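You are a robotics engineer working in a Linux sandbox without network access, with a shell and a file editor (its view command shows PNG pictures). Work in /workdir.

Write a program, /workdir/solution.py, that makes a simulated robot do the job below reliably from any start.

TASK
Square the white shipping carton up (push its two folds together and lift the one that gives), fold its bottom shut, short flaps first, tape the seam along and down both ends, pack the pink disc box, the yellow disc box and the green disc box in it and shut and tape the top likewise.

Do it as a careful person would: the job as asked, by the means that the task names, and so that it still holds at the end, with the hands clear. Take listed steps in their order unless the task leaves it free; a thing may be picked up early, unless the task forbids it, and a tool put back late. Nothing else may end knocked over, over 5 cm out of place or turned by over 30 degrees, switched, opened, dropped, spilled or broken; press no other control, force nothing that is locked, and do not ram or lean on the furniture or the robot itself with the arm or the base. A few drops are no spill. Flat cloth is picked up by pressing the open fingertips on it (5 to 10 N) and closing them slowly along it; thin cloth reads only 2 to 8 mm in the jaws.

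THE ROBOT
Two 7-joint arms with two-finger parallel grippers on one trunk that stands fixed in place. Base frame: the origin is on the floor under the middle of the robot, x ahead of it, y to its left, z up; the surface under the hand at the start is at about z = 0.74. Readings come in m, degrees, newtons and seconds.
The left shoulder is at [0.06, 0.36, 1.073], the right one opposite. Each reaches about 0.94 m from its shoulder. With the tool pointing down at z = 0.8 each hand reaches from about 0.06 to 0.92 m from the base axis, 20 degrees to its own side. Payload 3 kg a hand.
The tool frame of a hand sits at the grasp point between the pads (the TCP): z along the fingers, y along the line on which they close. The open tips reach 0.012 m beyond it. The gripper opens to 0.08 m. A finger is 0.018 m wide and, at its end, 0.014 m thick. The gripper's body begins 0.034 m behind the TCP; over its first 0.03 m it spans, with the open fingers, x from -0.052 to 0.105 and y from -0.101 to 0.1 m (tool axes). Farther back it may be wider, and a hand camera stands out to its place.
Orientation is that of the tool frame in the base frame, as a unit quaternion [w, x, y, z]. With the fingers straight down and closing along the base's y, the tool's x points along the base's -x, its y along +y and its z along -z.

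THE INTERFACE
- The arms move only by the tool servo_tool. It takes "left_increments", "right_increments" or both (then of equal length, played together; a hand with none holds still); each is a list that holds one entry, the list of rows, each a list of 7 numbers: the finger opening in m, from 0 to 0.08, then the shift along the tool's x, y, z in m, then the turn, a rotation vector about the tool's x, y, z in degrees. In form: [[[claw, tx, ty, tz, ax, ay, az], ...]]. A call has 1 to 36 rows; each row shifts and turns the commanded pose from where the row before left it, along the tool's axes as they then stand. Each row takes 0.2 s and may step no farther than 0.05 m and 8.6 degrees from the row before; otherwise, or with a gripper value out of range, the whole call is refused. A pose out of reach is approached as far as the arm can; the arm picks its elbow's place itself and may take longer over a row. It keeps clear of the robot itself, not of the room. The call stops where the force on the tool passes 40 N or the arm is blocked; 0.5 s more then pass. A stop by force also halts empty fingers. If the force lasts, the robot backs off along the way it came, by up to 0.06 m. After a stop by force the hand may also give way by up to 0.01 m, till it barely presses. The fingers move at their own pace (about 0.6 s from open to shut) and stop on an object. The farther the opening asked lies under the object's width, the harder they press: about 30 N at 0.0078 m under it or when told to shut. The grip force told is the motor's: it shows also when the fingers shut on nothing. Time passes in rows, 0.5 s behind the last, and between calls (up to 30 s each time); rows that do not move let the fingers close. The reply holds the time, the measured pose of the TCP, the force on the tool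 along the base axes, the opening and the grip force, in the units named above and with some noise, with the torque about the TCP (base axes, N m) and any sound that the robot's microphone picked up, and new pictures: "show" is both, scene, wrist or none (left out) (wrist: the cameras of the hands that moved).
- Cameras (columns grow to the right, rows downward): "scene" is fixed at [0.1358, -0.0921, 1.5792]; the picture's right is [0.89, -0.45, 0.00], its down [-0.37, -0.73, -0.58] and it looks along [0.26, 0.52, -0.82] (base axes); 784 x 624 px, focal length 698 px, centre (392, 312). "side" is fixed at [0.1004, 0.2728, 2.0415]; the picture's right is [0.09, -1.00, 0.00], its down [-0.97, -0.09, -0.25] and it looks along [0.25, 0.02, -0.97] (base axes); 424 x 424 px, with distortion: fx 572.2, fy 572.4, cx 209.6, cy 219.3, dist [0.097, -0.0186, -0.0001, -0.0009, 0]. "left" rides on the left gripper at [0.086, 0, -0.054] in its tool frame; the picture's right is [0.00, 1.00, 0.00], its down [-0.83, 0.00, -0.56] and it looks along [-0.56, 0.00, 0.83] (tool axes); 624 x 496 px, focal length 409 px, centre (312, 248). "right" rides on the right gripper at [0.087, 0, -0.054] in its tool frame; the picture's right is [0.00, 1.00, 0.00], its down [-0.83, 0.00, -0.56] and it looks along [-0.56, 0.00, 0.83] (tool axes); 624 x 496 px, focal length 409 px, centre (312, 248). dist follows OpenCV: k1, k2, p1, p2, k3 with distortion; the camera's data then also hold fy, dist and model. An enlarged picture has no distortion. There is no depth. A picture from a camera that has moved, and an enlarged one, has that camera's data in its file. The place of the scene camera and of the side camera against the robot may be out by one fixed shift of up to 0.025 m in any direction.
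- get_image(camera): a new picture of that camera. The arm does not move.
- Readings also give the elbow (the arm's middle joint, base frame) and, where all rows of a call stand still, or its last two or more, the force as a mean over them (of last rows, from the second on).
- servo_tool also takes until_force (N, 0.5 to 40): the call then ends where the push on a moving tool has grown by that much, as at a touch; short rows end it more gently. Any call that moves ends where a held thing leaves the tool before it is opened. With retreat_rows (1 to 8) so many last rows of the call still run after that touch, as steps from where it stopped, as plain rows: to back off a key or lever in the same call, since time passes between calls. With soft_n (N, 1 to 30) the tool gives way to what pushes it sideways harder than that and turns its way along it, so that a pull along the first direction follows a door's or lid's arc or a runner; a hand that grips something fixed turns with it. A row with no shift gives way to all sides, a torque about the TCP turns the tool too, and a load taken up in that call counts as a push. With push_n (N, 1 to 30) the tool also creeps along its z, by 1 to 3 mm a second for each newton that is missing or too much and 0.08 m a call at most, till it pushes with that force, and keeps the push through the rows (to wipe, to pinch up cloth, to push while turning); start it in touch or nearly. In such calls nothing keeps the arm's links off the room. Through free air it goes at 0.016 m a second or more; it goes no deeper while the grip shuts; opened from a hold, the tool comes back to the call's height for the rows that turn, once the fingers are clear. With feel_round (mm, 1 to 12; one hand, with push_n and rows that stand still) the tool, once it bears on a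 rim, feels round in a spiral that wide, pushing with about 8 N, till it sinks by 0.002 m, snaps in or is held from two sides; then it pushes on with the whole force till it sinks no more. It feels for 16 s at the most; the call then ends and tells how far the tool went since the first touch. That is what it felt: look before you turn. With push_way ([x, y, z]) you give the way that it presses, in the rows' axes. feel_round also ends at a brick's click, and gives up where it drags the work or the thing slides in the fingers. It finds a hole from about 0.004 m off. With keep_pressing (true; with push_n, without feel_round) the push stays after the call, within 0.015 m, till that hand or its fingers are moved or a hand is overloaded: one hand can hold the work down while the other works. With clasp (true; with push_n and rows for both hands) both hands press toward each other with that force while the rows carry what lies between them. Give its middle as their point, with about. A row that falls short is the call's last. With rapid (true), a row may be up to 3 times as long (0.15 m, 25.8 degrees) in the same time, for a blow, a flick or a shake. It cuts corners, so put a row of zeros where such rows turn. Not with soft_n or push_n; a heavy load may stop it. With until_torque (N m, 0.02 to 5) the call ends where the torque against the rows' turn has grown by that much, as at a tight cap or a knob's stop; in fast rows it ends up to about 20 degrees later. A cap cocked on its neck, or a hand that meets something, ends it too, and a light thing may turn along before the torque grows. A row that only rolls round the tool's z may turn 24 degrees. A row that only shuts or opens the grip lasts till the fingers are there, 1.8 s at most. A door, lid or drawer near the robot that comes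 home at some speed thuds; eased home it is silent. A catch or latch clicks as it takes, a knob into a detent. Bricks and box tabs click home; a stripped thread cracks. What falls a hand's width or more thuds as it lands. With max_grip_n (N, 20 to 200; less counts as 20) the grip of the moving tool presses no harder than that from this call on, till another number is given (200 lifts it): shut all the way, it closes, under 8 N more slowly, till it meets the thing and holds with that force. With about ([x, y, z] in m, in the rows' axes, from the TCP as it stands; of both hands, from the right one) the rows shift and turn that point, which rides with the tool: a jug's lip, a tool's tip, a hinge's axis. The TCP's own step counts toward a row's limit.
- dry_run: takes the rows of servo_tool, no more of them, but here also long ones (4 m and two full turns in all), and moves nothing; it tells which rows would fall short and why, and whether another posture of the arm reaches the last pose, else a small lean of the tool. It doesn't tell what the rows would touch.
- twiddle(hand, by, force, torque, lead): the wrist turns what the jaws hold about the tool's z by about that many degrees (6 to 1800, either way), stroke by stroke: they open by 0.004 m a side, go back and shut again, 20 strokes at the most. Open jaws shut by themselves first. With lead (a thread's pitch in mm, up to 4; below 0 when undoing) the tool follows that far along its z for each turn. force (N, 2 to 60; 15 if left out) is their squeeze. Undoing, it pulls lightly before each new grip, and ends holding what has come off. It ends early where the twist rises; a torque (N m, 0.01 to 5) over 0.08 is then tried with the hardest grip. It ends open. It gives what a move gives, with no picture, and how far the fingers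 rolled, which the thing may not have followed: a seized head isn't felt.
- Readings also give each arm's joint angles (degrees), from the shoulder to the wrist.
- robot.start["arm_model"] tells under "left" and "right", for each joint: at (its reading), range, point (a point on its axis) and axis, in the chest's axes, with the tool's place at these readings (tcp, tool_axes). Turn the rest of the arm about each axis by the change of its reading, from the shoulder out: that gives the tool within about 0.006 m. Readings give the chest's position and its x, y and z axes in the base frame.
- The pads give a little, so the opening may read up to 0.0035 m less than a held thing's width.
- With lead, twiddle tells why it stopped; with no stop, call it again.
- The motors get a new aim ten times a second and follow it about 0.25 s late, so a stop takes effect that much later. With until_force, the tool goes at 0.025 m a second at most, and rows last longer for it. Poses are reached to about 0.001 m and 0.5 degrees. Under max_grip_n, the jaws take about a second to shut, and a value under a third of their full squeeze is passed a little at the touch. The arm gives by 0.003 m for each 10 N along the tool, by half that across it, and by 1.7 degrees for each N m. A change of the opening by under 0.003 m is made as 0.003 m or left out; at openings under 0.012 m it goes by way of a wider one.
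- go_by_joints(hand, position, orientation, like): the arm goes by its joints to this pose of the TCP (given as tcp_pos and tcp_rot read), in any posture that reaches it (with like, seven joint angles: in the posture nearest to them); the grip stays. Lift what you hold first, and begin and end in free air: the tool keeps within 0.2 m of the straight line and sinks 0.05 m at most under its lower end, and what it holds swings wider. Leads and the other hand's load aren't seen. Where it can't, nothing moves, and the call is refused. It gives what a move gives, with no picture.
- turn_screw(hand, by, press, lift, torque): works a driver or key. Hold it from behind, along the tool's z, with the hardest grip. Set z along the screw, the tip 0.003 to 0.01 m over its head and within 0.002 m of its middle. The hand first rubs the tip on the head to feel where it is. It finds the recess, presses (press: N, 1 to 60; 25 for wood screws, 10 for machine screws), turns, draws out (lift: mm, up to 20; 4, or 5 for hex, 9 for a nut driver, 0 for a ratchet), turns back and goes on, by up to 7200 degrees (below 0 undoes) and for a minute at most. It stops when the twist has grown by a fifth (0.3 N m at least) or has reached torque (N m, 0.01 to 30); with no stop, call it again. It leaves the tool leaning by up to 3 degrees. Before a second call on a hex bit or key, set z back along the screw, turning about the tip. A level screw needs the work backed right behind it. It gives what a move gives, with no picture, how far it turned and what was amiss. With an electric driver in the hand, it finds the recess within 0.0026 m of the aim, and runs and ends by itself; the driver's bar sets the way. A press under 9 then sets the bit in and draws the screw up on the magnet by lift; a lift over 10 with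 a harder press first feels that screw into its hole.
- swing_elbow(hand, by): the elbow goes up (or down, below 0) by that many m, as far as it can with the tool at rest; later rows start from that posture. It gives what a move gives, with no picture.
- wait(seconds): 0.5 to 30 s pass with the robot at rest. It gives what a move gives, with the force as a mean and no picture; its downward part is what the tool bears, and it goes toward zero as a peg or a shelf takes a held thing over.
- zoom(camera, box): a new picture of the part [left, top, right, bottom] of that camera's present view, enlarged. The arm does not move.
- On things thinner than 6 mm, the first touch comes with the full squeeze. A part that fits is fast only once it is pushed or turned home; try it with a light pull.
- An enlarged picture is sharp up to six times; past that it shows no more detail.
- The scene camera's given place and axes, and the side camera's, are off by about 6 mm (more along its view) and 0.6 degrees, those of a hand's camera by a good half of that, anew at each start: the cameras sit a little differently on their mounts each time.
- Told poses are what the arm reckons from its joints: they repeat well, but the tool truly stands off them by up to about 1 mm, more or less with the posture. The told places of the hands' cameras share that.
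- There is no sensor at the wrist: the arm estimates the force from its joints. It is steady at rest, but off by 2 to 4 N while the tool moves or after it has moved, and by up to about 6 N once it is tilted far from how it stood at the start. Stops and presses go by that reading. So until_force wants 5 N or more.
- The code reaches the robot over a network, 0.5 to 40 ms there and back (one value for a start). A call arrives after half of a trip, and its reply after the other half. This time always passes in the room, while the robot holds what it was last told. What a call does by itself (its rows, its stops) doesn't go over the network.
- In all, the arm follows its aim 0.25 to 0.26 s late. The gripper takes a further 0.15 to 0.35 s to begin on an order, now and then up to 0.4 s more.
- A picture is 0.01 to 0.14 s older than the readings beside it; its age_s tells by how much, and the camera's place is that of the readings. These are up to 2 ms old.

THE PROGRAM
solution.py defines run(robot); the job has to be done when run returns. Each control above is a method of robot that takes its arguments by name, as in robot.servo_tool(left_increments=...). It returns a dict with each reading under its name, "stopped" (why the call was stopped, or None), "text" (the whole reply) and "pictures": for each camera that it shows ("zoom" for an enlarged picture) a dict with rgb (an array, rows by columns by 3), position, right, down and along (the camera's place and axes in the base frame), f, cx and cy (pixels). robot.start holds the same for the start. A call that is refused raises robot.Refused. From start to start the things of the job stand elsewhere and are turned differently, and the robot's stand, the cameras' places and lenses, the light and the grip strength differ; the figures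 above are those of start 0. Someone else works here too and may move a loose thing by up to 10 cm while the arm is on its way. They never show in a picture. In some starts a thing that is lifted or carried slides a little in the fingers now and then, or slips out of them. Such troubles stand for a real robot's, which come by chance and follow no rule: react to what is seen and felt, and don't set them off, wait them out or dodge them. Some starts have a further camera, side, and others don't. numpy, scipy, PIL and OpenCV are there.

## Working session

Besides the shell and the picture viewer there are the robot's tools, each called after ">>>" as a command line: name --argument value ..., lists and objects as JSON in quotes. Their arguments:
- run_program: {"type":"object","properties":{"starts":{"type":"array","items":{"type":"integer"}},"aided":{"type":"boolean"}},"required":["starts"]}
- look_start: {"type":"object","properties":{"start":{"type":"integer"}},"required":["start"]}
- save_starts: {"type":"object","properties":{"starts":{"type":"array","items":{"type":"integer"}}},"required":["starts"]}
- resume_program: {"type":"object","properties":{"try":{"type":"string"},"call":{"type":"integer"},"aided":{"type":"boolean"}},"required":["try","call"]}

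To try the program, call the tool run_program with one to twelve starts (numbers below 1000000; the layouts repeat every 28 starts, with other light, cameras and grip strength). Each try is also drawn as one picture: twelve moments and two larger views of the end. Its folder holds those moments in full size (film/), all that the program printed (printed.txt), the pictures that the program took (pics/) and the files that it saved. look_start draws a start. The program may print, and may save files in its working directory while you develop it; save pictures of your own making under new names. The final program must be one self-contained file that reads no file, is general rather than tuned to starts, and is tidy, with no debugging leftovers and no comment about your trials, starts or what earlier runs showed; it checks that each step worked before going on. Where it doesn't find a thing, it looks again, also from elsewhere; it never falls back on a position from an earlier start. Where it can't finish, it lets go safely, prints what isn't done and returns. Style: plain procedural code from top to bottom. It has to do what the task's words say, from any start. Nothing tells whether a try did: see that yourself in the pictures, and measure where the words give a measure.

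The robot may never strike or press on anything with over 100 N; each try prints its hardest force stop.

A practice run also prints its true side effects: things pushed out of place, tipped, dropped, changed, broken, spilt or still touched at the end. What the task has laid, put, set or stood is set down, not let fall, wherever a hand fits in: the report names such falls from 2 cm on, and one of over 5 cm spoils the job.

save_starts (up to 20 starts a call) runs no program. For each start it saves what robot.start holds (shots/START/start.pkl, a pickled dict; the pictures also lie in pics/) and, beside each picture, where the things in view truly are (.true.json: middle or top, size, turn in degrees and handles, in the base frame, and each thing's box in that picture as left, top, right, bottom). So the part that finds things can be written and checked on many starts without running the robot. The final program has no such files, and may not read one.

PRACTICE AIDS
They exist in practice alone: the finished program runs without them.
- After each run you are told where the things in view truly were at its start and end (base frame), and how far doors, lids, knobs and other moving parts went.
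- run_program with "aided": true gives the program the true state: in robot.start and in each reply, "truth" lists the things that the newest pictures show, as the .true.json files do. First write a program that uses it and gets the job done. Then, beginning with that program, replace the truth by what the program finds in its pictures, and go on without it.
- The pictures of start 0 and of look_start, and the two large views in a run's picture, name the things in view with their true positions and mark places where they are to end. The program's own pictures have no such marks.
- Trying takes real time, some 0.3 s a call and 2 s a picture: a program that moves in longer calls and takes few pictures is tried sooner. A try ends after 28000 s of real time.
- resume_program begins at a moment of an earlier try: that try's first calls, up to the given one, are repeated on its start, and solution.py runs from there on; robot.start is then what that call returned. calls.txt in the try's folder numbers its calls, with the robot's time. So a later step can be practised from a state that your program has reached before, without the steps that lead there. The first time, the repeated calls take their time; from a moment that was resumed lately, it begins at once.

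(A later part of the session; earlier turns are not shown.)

```bash
cd /workdir && cat src/head.py src/core.py
```

```text
"""Squares a flat carton up, folds and tapes its bottom, packs three disc boxes, and folds and tapes its top.

Things are found by fitting their shapes to the edges in the pictures of the hands' cameras. The pose of a thing is its x, y and
turn on the table; that of a hand is its place, axes and opening. STEPS, at the end, lists the job with a check for each step.
S holds what is known so far: the hands' commanded poses, the last reply, and under 'at' the pose of each thing.
"""
import itertools
import re

import cv2
import numpy as np
from scipy.spatial import cKDTree
from scipy.spatial.transform import Rotation

X, Y, Z = np.eye(3)
HANDS = ('left', 'right')
SIDE = {'left': 1, 'right': -1}
TABLE, TALLEST = 0.74, 1.01
TIP = np.array([0, 0, 0.012])
EYE = np.array([0.0865, 0, -0.054])
S = {}


class Snag(Exception):
    """A step did not work out."""


# ---------------------------------------------------------------- geometry

def sin(degrees):
    return np.sin(np.radians(degrees))


def cos(degrees):
    return np.cos(np.radians(degrees))


def unit(v):
    return np.array(v, float) / np.linalg.norm(v)


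def rot(axis, degrees):
    return Rotation.from_rotvec(unit(axis) * np.radians(degrees)).as_matrix()


def heading(degrees):
    return np.array([cos(degrees), sin(degrees), 0])


def azimuth(v):
    return np.degrees(np.arctan2(v[1], v[0]))


def wrap(degrees, period=360):
    return (degrees + period / 2) % period - period / 2


def turn_between(R0, R1):
    return Rotation.from_matrix(R0.T @ R1).as_rotvec(degrees=True)


def frame(z, x):
    """Axes with this z, and x as near to the given one as can be."""
    z = unit(z)
    x = unit(x - z * (x @ z))
    return np.column_stack([x, np.cross(z, x), z])


def leaning(way, degrees):
    """The direction that leans from straight down toward a level way."""
    return way * sin(degrees) - Z * cos(degrees)


def tip_at(point, R, opening, tip=TIP):
    """The hand pose that puts a point of the fingers (tool axes) at a place."""
    return point - R @ np.array(tip), R, opening


def moved(pose, by):
    return (pose[0] + by,) + tuple(pose[1:])


def raised(pose, by):
    return moved(pose, by * Z)


def backed(pose, by):
    return moved(pose, -by * pose[1][:, 2])


def between(start, path, step, turn):
    """The poses at even steps from start through each pose of the path, as a list per leg."""
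    legs = []
    for end in path:
        by = turn_between(start[1], end[1])
        count = int(np.ceil(max(np.linalg.norm(end[0] - start[0]) / step, np.linalg.norm(by) / turn, 1e-6) - 1e-9))
        legs.append((start, end, by, max(count, 1)))
        start = end
    return legs


def along(leg, share):
    start, end, by, _ = leg
    return start[0] + (end[0] - start[0]) * share, start[1] @ Rotation.from_rotvec(by * share, degrees=True).as_matrix()


# ---------------------------------------------------------------- moving the hands

def measured(hand):
    w, x, y, z = S['reply'][hand + '_tcp_rot']
    return np.array(S['reply'][hand + '_tcp_pos']), Rotation.from_quat([x, y, z, w]).as_matrix()


def force(hand):
    return np.array(S['reply'][hand + '_ft_force'])


def jaws(hand):
    return S['reply'][hand + '_gripper_width']


def joints(hand):
    return np.array(S['reply'][hand + '_joint angles'], float)


def take_reply(reply):
    S['reply'] = reply
    for line in re.findall(r'heard: (.*)', reply['text']):
        S['heard'] += re.findall(r'[a-z]+', line)
    return reply


def sync(hand):
    S[hand] = measured(hand) + (S[hand][2],)


def keep_off_wall():
    """Raises the left elbow if the servo has let it swing out toward the room's wall."""
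    for _ in range(3):
        balls = arm_balls('left', joints('left')[None])[0]
        shoulder, elbow, wrist = balls[1:3].mean(0), balls[5:7].mean(0), balls[WRIST - 1]
        outward = unit(np.cross(Z, wrist - shoulder))
        if wall_gaps(balls)[LINKS:WRIST].min() > 0.022 or (elbow - shoulder) @ outward < 0.02:
            return
        print('SNAG elbow', I(joints('left')))  # dev
        take_reply(S['robot'].swing_elbow(hand='left', by=0.012))


def servo(left=None, right=None, step=0.04, turn=8, hold=0, **options):
    """Leads the hands through their poses (place, axes, opening), leg by leg together. Tells why it stopped."""
    paths = {h: p if isinstance(p, list) else [p] for h, p in zip(HANDS, (left, right)) if p is not None}
    count = max(len(p) for p in paths.values())
    legs = {h: between(S[h], p + p[-1:] * (count - len(p)), step, turn) for h, p in paths.items()}
    poses = {h: [S[h]] for h in paths}
    for k in range(count):
        rows = max(legs[h][k][3] for h in paths)
        for h in paths:
            poses[h] += [along(legs[h][k], (i + 1) / rows) + (legs[h][k][1][2],) for i in range(rows)]
    for h in paths:
        poses[h] += poses[h][-1:] * hold
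    for first in range(0, len(poses[h]) - 1, 36):
        rows = {}
        for h in paths:
            part = poses[h][first:first + 37]
            rows[h + '_increments'] = [[[float(v) for v in (b[2], *(a[1].T @ (b[0] - a[0])), *turn_between(a[1], b[1]))]
                                        for a, b in zip(part, part[1:])]]
            S[h] = part[-1]
        reply = take_reply(S['robot'].servo_tool(**rows, **options))
        trace(paths, rows)  # dev
        if reply['stopped'] or 'commanded pose' in reply['text']:
            for h in paths:
                sync(h)
        if 'left' in paths:
            keep_off_wall()
        if reply['stopped']:
            return reply['stopped']
    return None


def work(left=None, right=None, **options):
    """A move that may touch things, and must get to its end."""
    stopped = servo(left, right, **options)
    if stopped:
        raise Snag('a move was stopped: ' + stopped)


def move(left=None, right=None, **options):
    """A move through free air; what it misses its end by is made good."""
    work(left, right, **options)
    for hand, path in zip(HANDS, (left, right)):
        for attempt in range(3):
            aim, (place, axes) = S[hand], measured(hand)
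            if path is None or np.linalg.norm(aim[0] - place) < 0.002 and np.linalg.norm(turn_between(aim[1], axes)) < 0.8:
                break
            if attempt == 2:
                if np.linalg.norm(aim[0] - place) > 0.01:
                    sync(hand)
                    raise Snag('the %s hand does not reach its place' % hand)
            else:
                sync(hand)
                work(**{hand: aim}, step=0.02, turn=4, hold=1)


def led(lead, other):
    """The paths of the lead hand, which is the one nearer to the work, and of the other hand, in the order left, right."""
    return (lead, other)[::SIDE[S['lead']]]


def shifted(hand, by):
    return moved(S[hand], by)


def set_jaws(hand, opening, squeeze=200):
    work(**{hand: S[hand][:2] + (opening,)}, hold=3, max_grip_n=squeeze)
    return jaws(hand)


def pause(seconds):
    take_reply(S['robot'].wait(seconds=seconds))


# ---------------------------------------------------------------- choosing the arms' postures

# Balls that cover an arm: its shoulder, then its links, its wrist and its hand from these numbers on.
BALL_RADII = np.array([75, 75, 75, 75, 75, 65, 65, 65, 65, 50, 50, 50, 60, 55, 55, 55, 38, 38, 38, 28, 20]) / 1000
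LINKS, WRIST, HAND = 3, 13, 16
TOOL_BALLS = np.array([[0, 0, -.245], [0, 0, -.2], [0, 0, -.15], [0, -.068, -.07], [0, 0, -.07], [0, .068, -.07],
                       [.093, 0, -.068], [0, 0, -.005]])


def arm_chain(hand, Q):
    """Tool places, tool axes, joint points and joint axes for a batch of joint readings."""
    model = S['arms'][hand]
    R, t, points, axes = np.tile(np.eye(3), (len(Q), 1, 1)), np.tile(S['chest'], (len(Q), 1)), [], []
    for i in range(7):
        axis, point = unit(model['axis'][i]), np.array(model['point'][i])
        points.append(R @ point + t)
        axes.append(R @ axis)
        Ri = Rotation.from_rotvec((Q[:, i:i + 1] - model['at'][i]) * axis, degrees=True).as_matrix()
        t, R = t + np.einsum('nij,nj->ni', R, point - Ri @ point), R @ Ri
    return R @ np.array(model['tcp']) + t, R @ np.array(model['tool_axes']).T, np.stack(points, 1), np.stack(axes, 1)


def arm_balls(hand, Q):
    p, R, points, axes = arm_chain(hand, Q)
    shoulder, upper, elbow, wrist = (points[:, i] for i in (1, 2, 3, 4))
    balls = [shoulder - 0.12 * Z, shoulder + 0.06 * axes[:, 1], shoulder - 0.06 * axes[:, 1]]
    balls += [(shoulder + upper) / 2, upper, elbow + 0.05 * axes[:, 3], elbow - 0.05 * axes[:, 3]]
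    forearm = SIDE[hand] * axes[:, 4]
    balls += [wrist + back * forearm for back in (0.3, 0.2)]
    balls += [wrist + back * forearm - 0.085 * axes[:, 5] for back in (0.13, 0.06, 0)] + [wrist]
    return np.concatenate([np.stack(balls, 1), p[:, None] + TOOL_BALLS @ R.transpose(0, 2, 1)], 1)


def arm_solve(hand, Q, place, axes, rounds):
    """Moves each posture to the pose by the least joint motion, as the servo does."""
    for left in range(rounds, -1, -1):
        p, R, points, joint_axes = arm_chain(hand, Q)
        miss = np.hstack([place - p, 0.3 * Rotation.from_matrix(axes @ R.transpose(0, 2, 1)).as_rotvec()])
        if not left:
            return Q, np.linalg.norm(miss, axis=1)
        J = np.concatenate([np.cross(joint_axes, p[:, None] - points), 0.3 * joint_axes], 2)
        dq = (J @ np.linalg.solve(J.transpose(0, 2, 1) @ J + 1e-4 * np.eye(6), miss[..., None]))[..., 0]
        Q = Q + np.degrees(dq / np.maximum(1, np.abs(dq).max(1, keepdims=True) / 0.4))


def shortfall(room, wanted):
    return np.clip(1 - room / wanted, 0, None) ** 2


def wall_gaps(balls):
    normal, distance = S['wall']
    return distance - balls @ normal - BALL_RADII


def posture_cost(hand, Q, other, paired=False):
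    """Grows near the joints' ends, the room's wall, the things on the table and the other arm's balls.
    Hands that work as a pair may come near each other."""
    low, high = np.array(S['arms'][hand]['range']).T
    low[3] = 30
    margin = np.minimum(Q - low, high - Q)
    cost = shortfall(margin, 25).sum(1) + 20 * (margin.min(1) < 2) + 0.5 * (Q[:, 2] / 90) ** 2
    balls = arm_balls(hand, Q)
    to_wall = wall_gaps(balls)
    cost += 6 * shortfall(to_wall[:, LINKS:WRIST].min(1) - 0.004, 0.046) + shortfall(to_wall[:, WRIST:].min(1), 0.03)
    cluttered = (hand == 'left') | (to_wall > S['lane']) & ((balls - S['corner']) @ S['inward'] > -BALL_RADII)
    cost += 3 * shortfall((balls[..., 2] - BALL_RADII - TABLE - 0.09 * cluttered)[:, LINKS:HAND].min(1), 0.04)
    cost += 6 * shortfall(room(balls[:, LINKS:WRIST], S['at'].keys() & {'leaflet', 'standing carton'}) - 0.055, 0.03)
    cost += 0.3 * shortfall(balls[:, 5:7, 2].mean(1) - 1.0, 0.3)
    gaps = np.linalg.norm(balls[:, :, None] - other, axis=3) - BALL_RADII[:, None] - BALL_RADII
    gaps[..., HAND:, HAND:] += 1 if paired else -0.015
    gap = gaps.min((1, 2))
    return cost + 4 * shortfall(gap, 0.06) + 20 * (gap < 0.004) + 20 * (to_wall[:, LINKS:WRIST].min(1) < 0.01) + 20 * (to_wall[:, WRIST:].min(1) < 0.002)


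def follow(hand, Q, path, other):
    """The worst cost of each posture as the servo leads it along the path, and the postures at the path's poses.
    The other arm's balls are given for each pose if the hands work as a pair, or once if it stands still."""
    paired, other = len(other) > 1, np.broadcast_to(other, (len(path),) + other.shape[1:])
    worst, track = posture_cost(hand, Q, other[0], paired), [Q]
    for k, leg in enumerate(between(path[0], path[1:], 0.04, 10)):
        for i in range(leg[3]):
            share, before = (i + 1) / leg[3], Q
            Q, miss = arm_solve(hand, Q, *along(leg, share), 3)
            jump = np.clip(np.abs(Q - before).max(1) / 22 - 1, 0, None)
            cost = posture_cost(hand, Q, other[k] * (1 - share) + other[k + 1] * share, paired)
            worst = np.maximum(worst, cost + 1000 * miss * (miss > 0.001) + 3 * jump)
        track.append(Q)
    return worst, np.stack(track, 1)


def postures(hand, pose):
    """A spread of the postures that reach a pose."""
    low, high = np.array(S['arms'][hand]['range']).T
    spread = (-60, -30, 0, 30, 60)
    Q = np.array([joints(hand)] + [[a, 25, b, 120, c, 55, 0] for a in spread for b in spread for c in (-110, -40, 40, 110)])
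    twist = Rotation.from_matrix(arm_chain(hand, Q)[1].transpose(0, 2, 1) @ pose[1]).as_quat()
    Q[:, 6] -= SIDE[hand] * np.degrees(2 * np.arctan2(twist[:, 2], twist[:, 3]))
    Q, miss = arm_solve(hand, Q, pose[0], pose[1], 20)
    Q = wrap(Q - (low + high) / 2) + (low + high) / 2
    Q = Q[(miss < 0.001) & (Q > low).all(1) & (Q < high).all(1)]
    return Q[np.unique(np.round(Q / 8), axis=0, return_index=True)[1]]


def to_shoulder(hand, places):
    return (S['chest'] + S['arms'][hand]['point'][0] - places) * (1, 1, 0)


def other_arm(hand):
    other = HANDS[hand == 'left']
    return arm_balls(other, joints(other)[None])


def other_shoulder(hand):
    return other_arm(hand) + 9 * (np.arange(len(BALL_RADII)) >= LINKS)[:, None]


def plan(hand, path, standing, working=None):
    """The ways to get to the path's first pose, the best first: (rank, postures along the path, whether by the joints).
    The other arm's balls are given as it stands meanwhile, and as it then works along the path, if it does.
    A posture ranks worse if the path would go badly from one just beside it."""
    now, Q = joints(hand)[None], postures(hand, path[0])
    at_rest = posture_cost(hand, now, standing[0])[0]
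    way, track = follow(hand, now, [S[hand], path[0]], standing)
    start, ways = measured(hand)[0], np.zeros(len(Q))
    for share in np.linspace(0.1, 0.9, 7) if len(Q) else ():
        midway = now + (Q - now) * share
        place = arm_chain(hand, midway)[0]
        stray = np.linalg.norm(place - start - (path[0][0] - start) * share, axis=1)
        sunk = min(start[2], path[0][0][2]) - place[:, 2]
        ways = np.maximum(ways, posture_cost(hand, midway, standing[0]) + 2 * (stray > 0.18) + 2 * (sunk > 0.045))
    effort = np.append(0.25 + 0.07 * (np.abs(Q - now)[:, :6].sum(1) / 90) ** 2, 0)
    other = standing if working is None else working
    cost, tracks = follow(hand, np.vstack([Q, track[:, -1]]), path, other)
    rank = cost + effort + 0.7 * np.clip(np.append(ways, way) - np.maximum(cost, at_rest), 0, None)
    best = np.argsort(rank)[:12]
    nudged = arm_solve(hand, np.vstack([tracks[best, 0] + (0, 0, by, 0, 0, 0, 0) for by in (-9, 9)]), *path[0][:2], 4)[0]
    rank[best] += 0.1 * np.clip(follow(hand, nudged, path, other)[0].reshape(2, -1).max(0) - cost[best], 0, 30)
    return [(rank[k], tracks[k], k < len(Q)) for k in best[np.argsort(rank[best])] if rank[k] < 15]


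def clear_height(axes):
    """How high the tool must be, turned this way, for the whole hand to pass over all that stands on the table."""
    return TALLEST + 0.07 - ((TOOL_BALLS @ axes.T)[:, 2] - BALL_RADII[-len(TOOL_BALLS):]).min()


def above(hand, pose):
    """The pose at that height; drawn toward the shoulder if the arm does not stretch so far up there."""
    pose = raised(pose, max(0, clear_height(pose[1]) - pose[0][2]))
    back = to_shoulder(hand, pose[0])
    for by in np.arange(0, 0.09, 0.02) if np.linalg.norm(back) > 0.68 else ():
        if len(postures(hand, moved(pose, (by - 0.012) * unit(back)))):
            return moved(pose, by * unit(back))
    return pose


def rise(*hands):
    low = {h: above(h, S[h]) for h in hands if clear_height(S[h][1]) > S[h][0][2] + 0.005}
    if low:
        work(**low)


def travel(hand, pose, ways):
    """Takes the first of these ways that the robot will go. Gives the postures planned from there on."""
    x, y, z, w = Rotation.from_matrix(pose[1]).as_quat()
    for rank, track, by_joints in ways[:6]:
        if by_joints:
            try:
                reply = take_reply(S['robot'].go_by_joints(hand=hand, position=pose[0].tolist(), like=track[0].tolist(),
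                                                           orientation=[float(v) for v in (w, x, y, z)]))
            except S['robot'].Refused:
                continue
            sync(hand)
            if reply['stopped']:
                raise Snag('a move was stopped: ' + reply['stopped'])
        move(**{hand: pose})
        trace_plan(hand, rank, by_joints, track)  # dev
        return track
    raise Snag('the %s arm has no posture for the next move' % hand)


def apart(right, left, distance=0.32):
    """The right hand's pose, taken so far to its side that both hands can turn freely."""
    ahead, aside, _ = (left[0] - right[0]) @ rot(Z, S['work'][2])
    by = np.sqrt(distance ** 2 - ahead ** 2) - aside if abs(ahead) < distance else 0
    return moved(right, -max(by, 0) * heading(S['work'][2] + 90))


def reach_both(*choices):
    """Takes both hands over the first poses of two paths that are gone in step, in postures that suit the whole paths.
    Of several such pairs it takes the easiest, and tells which."""
    rise(*HANDS)
    found = []
    for ahead, distance in ((0, 0.32), (0.1, 0.32), (0, 0.22)):
        for k, (left, right) in enumerate(choices):
            left, right = [above('left', left[0])] * 2 + left, [above('right', right[0])] + right
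            right.insert(0, apart(moved(right[0], ahead * heading(S['work'][2])), left[0], distance))
            alone = [arm_balls('right', track) for _, track, _ in plan('right', right, other_shoulder('right'))[:1]]
            for rank, track, _ in [way for beside in alone + [None] * len(alone)
                                   for way in plan('left', left, other_shoulder('left'), beside)[:2]]:
                ways = plan('right', right, other_arm('right'), arm_balls('left', track))
                found += [(rank + ways[0][0] + (distance < 0.3), k, left, right, ways)] if ways else []
        if found and min(entry[0] for entry in found) < 4.5:
            break
    if not found:
        raise Snag('the arms have no postures for the next move')
    _, best, left, right, ways = min(found, key=lambda entry: entry[0])
    track = travel('right', right[0], ways)
    travel('left', left[0], plan('left', left, other_arm('left'), arm_balls('right', track)))
    move(right=right[1])
    return best


def looking(target, way, slope, distance):
    """The hand pose whose camera sees the target along a level way, so many degrees downward."""
    axes = frame(leaning(way, 56 - slope), -way)
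    return target - distance * leaning(way, 90 - slope) - axes @ EYE, axes, 0.08


def reach(hand, *paths):
    """Takes the hand over the first pose of a path, in a posture that suits the whole path; if need be by a detour.
    Of several paths it takes the first that is easy for the arm, or else the easiest, and tells which."""
    rise(hand)
    found = []
    for detour in (0 * Z, -0.12 * S['wall'][0], 0.1 * S['inward']):
        for k, path in enumerate(paths):
            top = above(hand, path[0])
            over = [moved(top, detour), top]
            ways = plan(hand, over + path, other_arm(hand))
            found += [(ways[0][0] + 0.2 * k + 0.3 * detour.any(), k, over, ways)] if ways else []
            if ways and found[-1][0] < 1.5:
                break
        if found and min(entry[0] - 0.2 * entry[1] for entry in found) < 2.5:
            break
    if not found:
        raise Snag('the %s arm has no posture for the next move' % hand)
    _, best, over, ways = min(found, key=lambda entry: entry[0])
    travel(hand, over[0], ways)
    if (over[0][0] != over[1][0]).any():
        move(**{hand: over[1]})
    return best


def hand_balls(poses):
    return np.vstack([place + TOOL_BALLS @ axes.T for place, axes, _ in poses])


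def park(*hands, clear_of=()):
    """Each hand goes to its own side, from where it looks at the work; farther back if the other hand is to take some poses."""
    rise(*hands)
    if 'right' in hands and np.linalg.norm(apart(S['right'], S['left'])[0] - S['right'][0]) > 0:
        work(right=apart(S['right'], S['left']))
    x, y, yaw = S['work']
    for hand in sorted(hands, reverse=True):
        views = [looking(np.array([x, y, TABLE + 0.14]), heading(yaw - aside * SIDE[hand]), slope - 50 * more, distance + more)
                 for more in ((0.14, 0.07, 0) if clear_of else (0,))
                 for aside, slope, distance in ((55, 52, 0.48), (40, 49, 0.5), (70, 55, 0.48), (85, 62, 0.48), (25, 42, 0.52), (15, 35, 0.6))]
        if clear_of:
            views.sort(key=lambda view: -min(cKDTree(hand_balls(clear_of)).query(hand_balls([view]))[0].min(), 0.19))
        reach(hand, *([view] for view in views))


def make_way(hand, path):
    park(HANDS[hand == 'left'], clear_of=[above(hand, path[0])] + path)


def strain(hand, path):
    """The least that a path asks of an arm, if the other arm is out of the way."""
    path = [above(hand, path[0])] + path
    Q = postures(hand, path[0])
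    return follow(hand, Q, path, other_shoulder(hand))[0].min() if len(Q) else np.inf


def reach_either(options):
    """Of several (hand, path), takes a hand over the start of one that is easy for it. Gives that one."""
    loads = [strain(hand, path) + 0.1 * k for k, (hand, path) in enumerate(options)]
    hand = options[np.argmin(loads)][0]
    paths = [options[k][1] for k in np.argsort(loads) if options[k][0] == hand]
    make_way(hand, paths[0])
    return hand, paths[reach(hand, *paths)]


def begin(robot):
    S.update(robot=robot, arms=robot.start['arm_model'], chest=np.array(robot.start['chest position']),
             heard=[], wall=(Y, 9.0), lane=0, casts={}, mounts=np.zeros((2, 6)), at={}, held={})
    take_reply(robot.start)
    for hand in HANDS:
        S[hand] = measured(hand) + (min(jaws(hand), 0.08),)
```

```bash
cd /workdir && cat src/paths.py src/find.py
```

```text
# ---------------------------------------------------------------- the hands' paths, for a carton that lies or stands at a pose

def smooth(keys, steps):
    """The rows of keys, with so many put between them that no column changes by more than its step."""
    keys, rows = np.array(keys, float), []
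    for a, b in zip(keys, keys[1:]):
        count = max(1, int(np.ceil((np.abs(b - a) / steps).max())))
        rows += [a + (b - a) * (i + 1) / count for i in range(count)]
    return [keys[0]] + rows


def site(pose, height=0.0):
    """The point so high over a pose, and the ways ahead and to the left there."""
    return placed(height * Z, pose), heading(pose[2]), heading(pose[2] + 90)


def if_far(allowance):
    """An allowance that is made only where the work is far from the left arm."""
    return allowance * (S['lead'] == 'right')


def rim_height(packed):
    return DEPTH + (0.001 if packed else FLAP)


def fold_poses(flat, opened, lean, squeeze, shift):
    """Both hands on the folds, the sleeve opened and its lower long wall leaning by so many degrees on the edge that stays down."""
    middle, _, left = site(flat)
    apex = middle + (shift - 0.03) * left
    first = apex + (0.2 * cos(lean) - squeeze / 2) * left + (0.2 * sin(lean) + 0.0047) * Z
    second = apex - (0.14 * cos(opened - lean) - squeeze / 2) * left + (0.14 * sin(opened - lean) + 0.003) * Z
    return (tip_at(first, frame(leaning(-left, max(0, opened - lean - 22)), -left), 0.04, (0.009, 0, 0.0085)),
            tip_at(second, frame(leaning(left, min(0.55 * lean, 30, 20 + (opened - lean) / 2)), -left), 0.04, (-0.009, 0, 0.005)))


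def fold_paths(flat, keys, steps=(4, 3, 0.0033, 0.01)):
    return [list(path) for path in zip(*(fold_poses(flat, *key) for key in smooth(keys, steps)))]


OPENING = [(2, 0, -0.02, 0), (2, 0, 0.017, 0), (6, 0, 0.021, 0), (12, 0, 0.019, 0), (20, 0, 0.016, 0), (45, 25, 0.01, 0),
           (90, 53, 0.004, 0.02), (128, 68, 0.003, 0.04)]
EASING = [OPENING[-1], (105, 72, 0.002, 0.1), (85, 72, 0, 0.12), (75, 70, -0.004, 0.12)]


def standing_path(lying, place, shut, pitch):
    """A hand pinches the lying carton's right long flap, and turns it up about its middle on the way to its place.
    The steeper it points down, the lower it takes the flap, to stay clear of the short flap on top.
    Hanging from that flap, a skewed sleeve sags nearly square."""
    middle, ahead, left = site(lying, LENGTH * cos(lying[3]))
    up = rot(ahead, -lying[3]) @ Z
    pinch = middle - WIDTH * left + np.interp(pitch, (25, 45), (0.062, 0.035)) * up - (DEPTH / 2 + FLAP - 0.018) * ahead
    grip = frame(ahead * cos(pitch) - up * sin(pitch), up)

    def carried(share, height):
        turn = rot(Z, wrap(place[2] - lying[2]) * share) @ rot(left, 90 * share) @ rot(ahead, lying[3] * share)
        centre = middle + (placed(0.75 * WIDTH * sin(lying[3]) * X, place) - middle) * share
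        return np.array([*centre[:2], TABLE + height]) + turn @ (pinch - middle), turn @ grip, 0.0

    def lowest(share):
        return LENGTH * cos(90 * share) + (rim_height(shut) - DEPTH / 2) * sin(90 * share)

    swing = [carried(0, lowest(0) + 0.025)] + [carried(s, lowest(s) + 0.025) for s in np.linspace(0.1, 1, 10)]
    return [(pinch - 0.05 * ahead, grip, 0.06), (pinch, grip, 0.06)] + swing + [carried(1, lowest(1)), carried(1, lowest(1) + 0.05)[:2] + (0.04,)]


def standing_paths(lying, place, shut):
    return [(hand, standing_path(lying, place, shut, pitch)) for hand in HANDS[::-1] for pitch in (25, 35, 45)]


def short_flap_path(pose, packed, end, deepest):
    """Shut fingers behind the short flap at an end. The hand is turned so that its camera misses the long flap."""
    rim, ahead, _ = site(pose, rim_height(packed) - 0.0035)
    inward, path = -end * ahead, []
    aside = SIDE[S['lead']] * np.cross(inward, Z)
    for angle in range(-20, deepest + 1, 5):
        axes = rot(np.cross(inward, Z), 15 + 15 * np.clip(angle / 90, 0, 1)) @ frame(-Z, aside * cos(24) - inward * sin(24))
        flap, behind = sin(angle) * inward + cos(angle) * Z, sin(angle) * Z - cos(angle) * inward
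        path.append(tip_at(rim - LENGTH * inward + 0.05 * flap + 0.016 * behind + 0.01 * aside, axes, 0.0, (0, 0, 0.003)))
    return path


LONG_FLAP_WAY = [(0, 0.0695), (0.0176, 0.0657), (0.0338, 0.0585), (0.0467, 0.0467), (0.051, 0.032), (0.05, 0.018), (0.048, 0.0085)]
SPREAD_FLAP_WAY = [(-0.09, 0.032), (-0.055, 0.032), (-0.035, 0.048), (-0.016, 0.062)]
SPREADING_WAY = [(0.017, 0.052), (0, 0.051), (-0.02, 0.045), (-0.035, 0.031), (-0.045, 0.01), (-0.045, -0.014)]


def long_flap_paths(pose, packed):
    """The lead hand's pose on the short flaps with its way from there, its way over its long flap, and the other hand's."""
    rim, _, left = site(pose, rim_height(packed))
    way, own = (SPREAD_FLAP_WAY if packed else [(-0.03, 0.069)]) + LONG_FLAP_WAY, SIDE[S['lead']] * left
    first, second = ([tip_at(rim + (WIDTH - inward) * out + height * Z, frame(leaning(-out, 45), out), 0.08)
                      for inward, height in way] for out in (-own, own))
    keeping = tip_at(rim + 0.038 * own - 0.006 * Z, frame(-Z, own), 0.08)
    return [keeping, raised(keeping, 0.1), raised(second[0], 0.11 - way[0][1])], second, first


def spreading_paths(pose):
    rim, _, left = site(pose, rim_height(True))
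    return [[tip_at(rim + (WIDTH - inward) * out + height * Z, frame(leaning(-out, 15 + if_far(10)), out), 0.0)
             for inward, height in SPREADING_WAY] for out in (left, -left)]


ROLLER = np.array([0.141, -0.0505, 0.029])
GRIP = np.array([-0.031, -0.0185, 0.032]), frame(leaning(X, -12), -X)
WALL_HEIGHTS = (-0.008, -0.025, -0.04)
DOWN = WALL_HEIGHTS[-1]


def gun_grasp(gun):
    return placed(GRIP[0] - 0.008 * X, gun), rot(Z, gun[2]) @ GRIP[1], 0.046


def turning_path(gun, place, side):
    """The fingers hold the end of the fallen gun's handle like a hinge. They raise it about its roller end till it hangs,
    take it to the place, lean it forward and lay it down on its right face. The hand's camera is on one side or the other."""
    def hinge(pose, face, angle, lean, lift=0.0):
        way, handle = heading(pose[2]), rot(Y, angle) @ (-0.288, -0.018 * face, 0.028)
        return placed(handle + (0.153, 0, lift), pose), frame(leaning(way, lean), side * face * way), 0.0

    up = [hinge(gun, -1, angle, 0) for angle in range(0, 71, 10)] + [hinge(gun, -1, 84, 15, 0.09)]
    down = [hinge(place, 1, 78, 35, 0.09)] + [hinge(place, 1, angle, 0.45 * angle) for angle in range(78, -1, -13)]
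    return [up[0][:2] + (0.046,)] + up[1:] + down


def gun_press(gun, askew, lean):
    """Open fingertips on top of the gun, over its roll."""
    way = heading(gun[2] + askew)
    return tip_at(placed(np.array([0.03, 0, 0.057]), gun), frame(leaning(way, lean), way), 0.026, TIP - 0.009 * (lean > 0) * X)


def rolling(top, ahead, way, height, lean):
    """The hand pose that puts the roller's axle so far toward the seam's near end and so high over it, the gun leaning that way."""
    right = np.cross(ahead, Z)
    axes = rot(right, lean) @ np.column_stack([-Z, ahead, right])
    return top - way * ahead + height * Z + axes @ (GRIP[0] - ROLLER), axes @ GRIP[1], 0.0


def taping_path(pose, packed):
    """The right hand's way in outline, in step with holding_path."""
    top, ahead, _ = site(pose, rim_height(packed) + 0.0015)
    keys = [(-0.13, DOWN, 5), (-0.1, 0.01, 5)] + [(0, 0.01, -18)] * 6
    return [rolling(top, ahead, *key) for key in keys + [(0.1, 0.01, 36), (0.12, -0.01, 76), (0.115, DOWN, 76), (0.115, DOWN, 30)]]


def holding_path(pose, packed):
    """The left hand presses astride the seam at its near end, and later, out of the gun's way, beside the tape."""
    top, ahead, left = site(pose, rim_height(packed) - 0.0025)
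    near = tip_at(top - 0.075 * ahead + if_far(20) * 0.00015 * Z, frame(leaning(ahead, if_far(20)), -ahead), 0.045)
    side = tip_at(top + 0.03 * ahead + 0.052 * left, frame(leaning(-left, 40), left), 0.05, (0.009, 0, 0.012))
    return [near, raised(near, 0.06), (near[0] + 0.08 * Z + 0.17 * left + 0.02 * ahead, near[1], 0.05),
            (side[0] + 0.08 * Z + 0.08 * left,) + side[1:], raised(side, 0.02), side]


def clasp_poses(pose, place, tilt, lift, press):
    """Both hands with the edge of a pad on a long wall, as only the pads grip card; their other fingers are over the shut end.
    The carton is tilted toward its far end by so many degrees, and as far on its way to the place."""
    at = np.array(pose[:3]) + np.r_[np.subtract(place[:2], pose[:2]), wrap(place[2] - pose[2])] * tilt / 90
    middle, ahead, left = site(at, (DEPTH / 2 + FLAP) * cos(tilt) + (LENGTH + 0.0015) * sin(tilt) + lift)
    point, wrist = (rot(left, tilt) @ v for v in (0.022 * Z - 0.015 * ahead, sin(50) * Z - cos(50) * ahead))
    poses = []
    for inward in (-left, left):
        R = frame(inward * cos(33) - wrist * sin(33), np.cross(wrist, left))
        poses.append(tip_at(middle + point + (press - WIDTH - 0.0015) * inward, R, 0.08, (0, -0.04 * np.sign(R[:, 1] @ wrist), 0.012)))
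    return poses


def lying_place(work):
    return np.r_[placed(if_far(0.025 * Y - 0.015 * X), work)[:2], work[2] + if_far(18)]


def clasping_paths(pose):
    return [[moved(beside, 0.1 * Z + 0.05 * heading(pose[2])), beside] for beside in clasp_poses(pose, pose, 0, 0, -0.025)]


def tipping_paths(pose, place, press):
    keys = [(tilt, 0.006) for tilt in range(0, 91, 10)] + [(90, -0.001)]
    return [list(path) for path in zip(*(clasp_poses(pose, place, *key, press) for key in keys))]


SLOTS = [(0.036, 0.027), (0.036, -0.027), (-0.036, 0.027), (-0.036, -0.027)]
BOX_GRIP = 2 * BOX[2] - 0.005
PEEK = 0.06


def slot_pose(pose, slot):
    """The left hand holds a box, a little off its middle, on the carton's floor, with its camera inside the flaps."""
    return placed(np.array([*slot, 0.0062 + BOX_GRIP]), pose), frame(-Z, -np.sign(slot[0]) * heading(pose[2])), 0.0


def box_grasp(box, askew=0, off=0.012, lean=0):
    way = heading(box[2] + askew)
    return placed(np.array([off, 0, BOX_GRIP]), box), frame(leaning(way, lean), way), 0.08 if askew else 0.056


def top_press(box, askew, lean):
    """Open fingertips on top of a lying box."""
    way = heading(box[2] + askew)
    return tip_at(placed(2 * LYING_BOX[2] * Z, box), frame(leaning(way, lean), way), 0.036, TIP - 0.009 * (lean > 0) * X)


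def edge_grasp(box):
    """The hand leans back over an edge of a lying box, and takes it across its whole width."""
    return placed(np.array([-0.023, 0, 0.021]), box), frame(leaning(heading(box[2]), 45), heading(box[2])), 0.08


def righting_path(box, place):
    """That edge is turned to the top on the way to the place."""
    grasp, middle = edge_grasp(box), placed(LYING_BOX[2] * Z, box)

    def carried(share, height):
        turn = rot(Z, share * (place[2] - box[2])) @ rot(heading(box[2] + 90), 90 * share)
        return placed(height * Z, box + share * (place - box)) + turn @ (grasp[0] - middle), turn @ grasp[1], 0.0

    return [grasp] + [carried(share, 0.13) for share in np.linspace(0, 1, 6)] + [carried(1, BOX[2])]


# ---------------------------------------------------------------- finding things

CLEAR = 0.42


def look(*cameras):
    return [prepare(camera, S['robot'].get_image(camera=camera)['pictures'][camera]) for camera in cameras or HANDS]


def look_at(target, way, slope=62, distance=0.42):
    """The views of a target, about along a way, from the hand on its side: none if that hand cannot get there."""
    hand = 'right' if (target - placed(0 * Z, S['work'])) @ heading(S['work'][2] + 90) < -0.05 else S['lead']
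    paths = [[looking(target, rot(Z, turn) @ way, slope, distance)] for turn in (0, -25, 25, -50, 50)]
    try:
        make_way(hand, paths[0])
        reach(hand, *paths)
    except Snag:
        return []
    return look(hand)


def lookouts(guess, close=False):
    """Views from where the hands are, then from over the place where a thing should be, and from over each part of the table."""
    if not close:
        yield look()
    targets = [placed(np.array([0.25, -aside, 0]), S['at']['wall']) for aside in (0.45, 0.15, 0.75)]
    for target in targets if guess is None else [placed(0.05 * Z, guess)] + targets:
        views = look_at(target, S['inward'])
        if views:
            yield views


def find(*guesses, sights=None):
    """Each guess is a name and a pose or None. Notes the pose of the one that is seen best, and gives its name and the views."""
    for views in sights or lookouts(guesses[0][1]):
        name, pose, _, share = max(((name,) + spot(name, guess, views) for name, guess in guesses), key=lambda fit: fit[2])
        judge(name, pose, share)  # dev
        if share > CLEAR:
            S['at'][name] = pose
            return name, views
    raise Snag('the %s is not found' % guesses[0][0])


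def find_again(name, close=False):
    find((name, S['at'][name]), sights=lookouts(S['at'][name], close))
    return S['at'][name]


def find_upright_or_fallen(thing):
    """Looks closely at a box or the gun, which may have fallen on another face. Gives the name that it then goes by."""
    names = (thing, 'fallen ' + thing)
    guess = next(S['at'][name] for name in names if name in S['at'])
    found = find(*((name, guess) for name in names), sights=lookouts(guess, True))[0]
    S['at'].pop(names[found == thing], None)
    return found


def note_table(pose):
    S['at']['wall'] = pose
    S.update(inward=heading(pose[2]), corner=placed(0 * Z, pose))
    S['wall'] = heading(pose[2] + 90), S['corner'] @ heading(pose[2] + 90) + 0.012


def survey():
    """Finds the table and all that stands on it, and how the hands' cameras sit on their mounts."""
    first = look(*HANDS, 'scene')
    table = find_table(first)
    if table is None:
        move(*(raised(S[hand], 0.05) for hand in HANDS))
        raise Snag('the table is not seen')
    note_table(table)
    S['work'] = np.r_[placed(np.array([0.2, -0.43, 0]), table)[:2], table[2]]
    S['lead'] = HANDS[int(S['work'][1] < -0.1)]
    park(*HANDS)
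    views = look()
    seen = [(table_shape, refine(views + first[:2], table_shape, S['at']['wall'], (22, 14, 9, 6)))]
    seen += [(SHAPES[name], pose) for name in THINGS for pose, _, share in [spot(name, None, views)] if share > 0.3]
    note_table(calibrate(views + first[:2], seen)[0])
    print('   table', I(S['at']['wall'] * (1e3, 1e3, 1)))  # dev
    for name in THINGS:
        find((name, None), sights=itertools.chain([[mounted(view, S['mounts']) for view in views]], lookouts(None, True)))
    S.update(form='flat carton', slots=SLOTS, lane=S['wall'][1] - placed(0 * Z, S['at']['tape gun']) @ S['wall'][0])


def carton():
    return S['at'][S['form']]


def see_carton(form, guess, *flaps):
    """Parks the hands, and tells whether the carton has taken this form, near the guess. Notes it, and the angles of these flaps."""
    park(*HANDS)
    before, (S['form'], views) = S['form'], find((form, guess), (S['form'], carton()))
    if S['form'] != before:
        del S['at'][before]
    if flaps:
        S['at'][S['form']] = fit_flaps(views, SHAPES[S['form']], carton(), flaps)
        print('     flaps', I(carton()[3:]))  # dev
    print('     truth', brief(S['T']))  # dev
    S['views'] = views
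    return S['form'] == form


def same_place(pose, other, shift=0.008, turn=4):
    return np.linalg.norm(pose[:2] - other[:2]) < shift and abs(wrap(pose[2] - other[2], 180)) < turn


def seen_again(name, *hands):
    """A thing's pose as these hands see it now, if it is near where it was."""
    shape, views = SHAPES[name], look(*hands)
    tries = [refine(views, shape, S['at'][name], (first, 14, 9, 6, 4, 3)) for first in (14, 30)]
    pose = max(tries, key=lambda at: agreement(views, shape, at, 3))
    share = agreement(views, shape, pose, 3)[1]
    judge(name, pose, share, 'again')  # dev
    return pose if share > 0.4 and same_place(pose, S['at'][name], 0.012, 12) else None


def approach(name, go, *hands):
    """go(pose) takes the hands over a thing. It is called anew if the thing has been moved meanwhile. Gives what go gives."""
    for _ in range(4):
        planned = S['at'][name]
        outcome, pose = go(planned), seen_again(name, *hands)
        if pose is not None and same_place(pose, planned):
            return outcome
        park(*hands)
        if same_place(find_again(name, name in BOXES), planned):
            return go(S['at'][name])
    raise Snag('the %s does not stay in its place' % name)
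```

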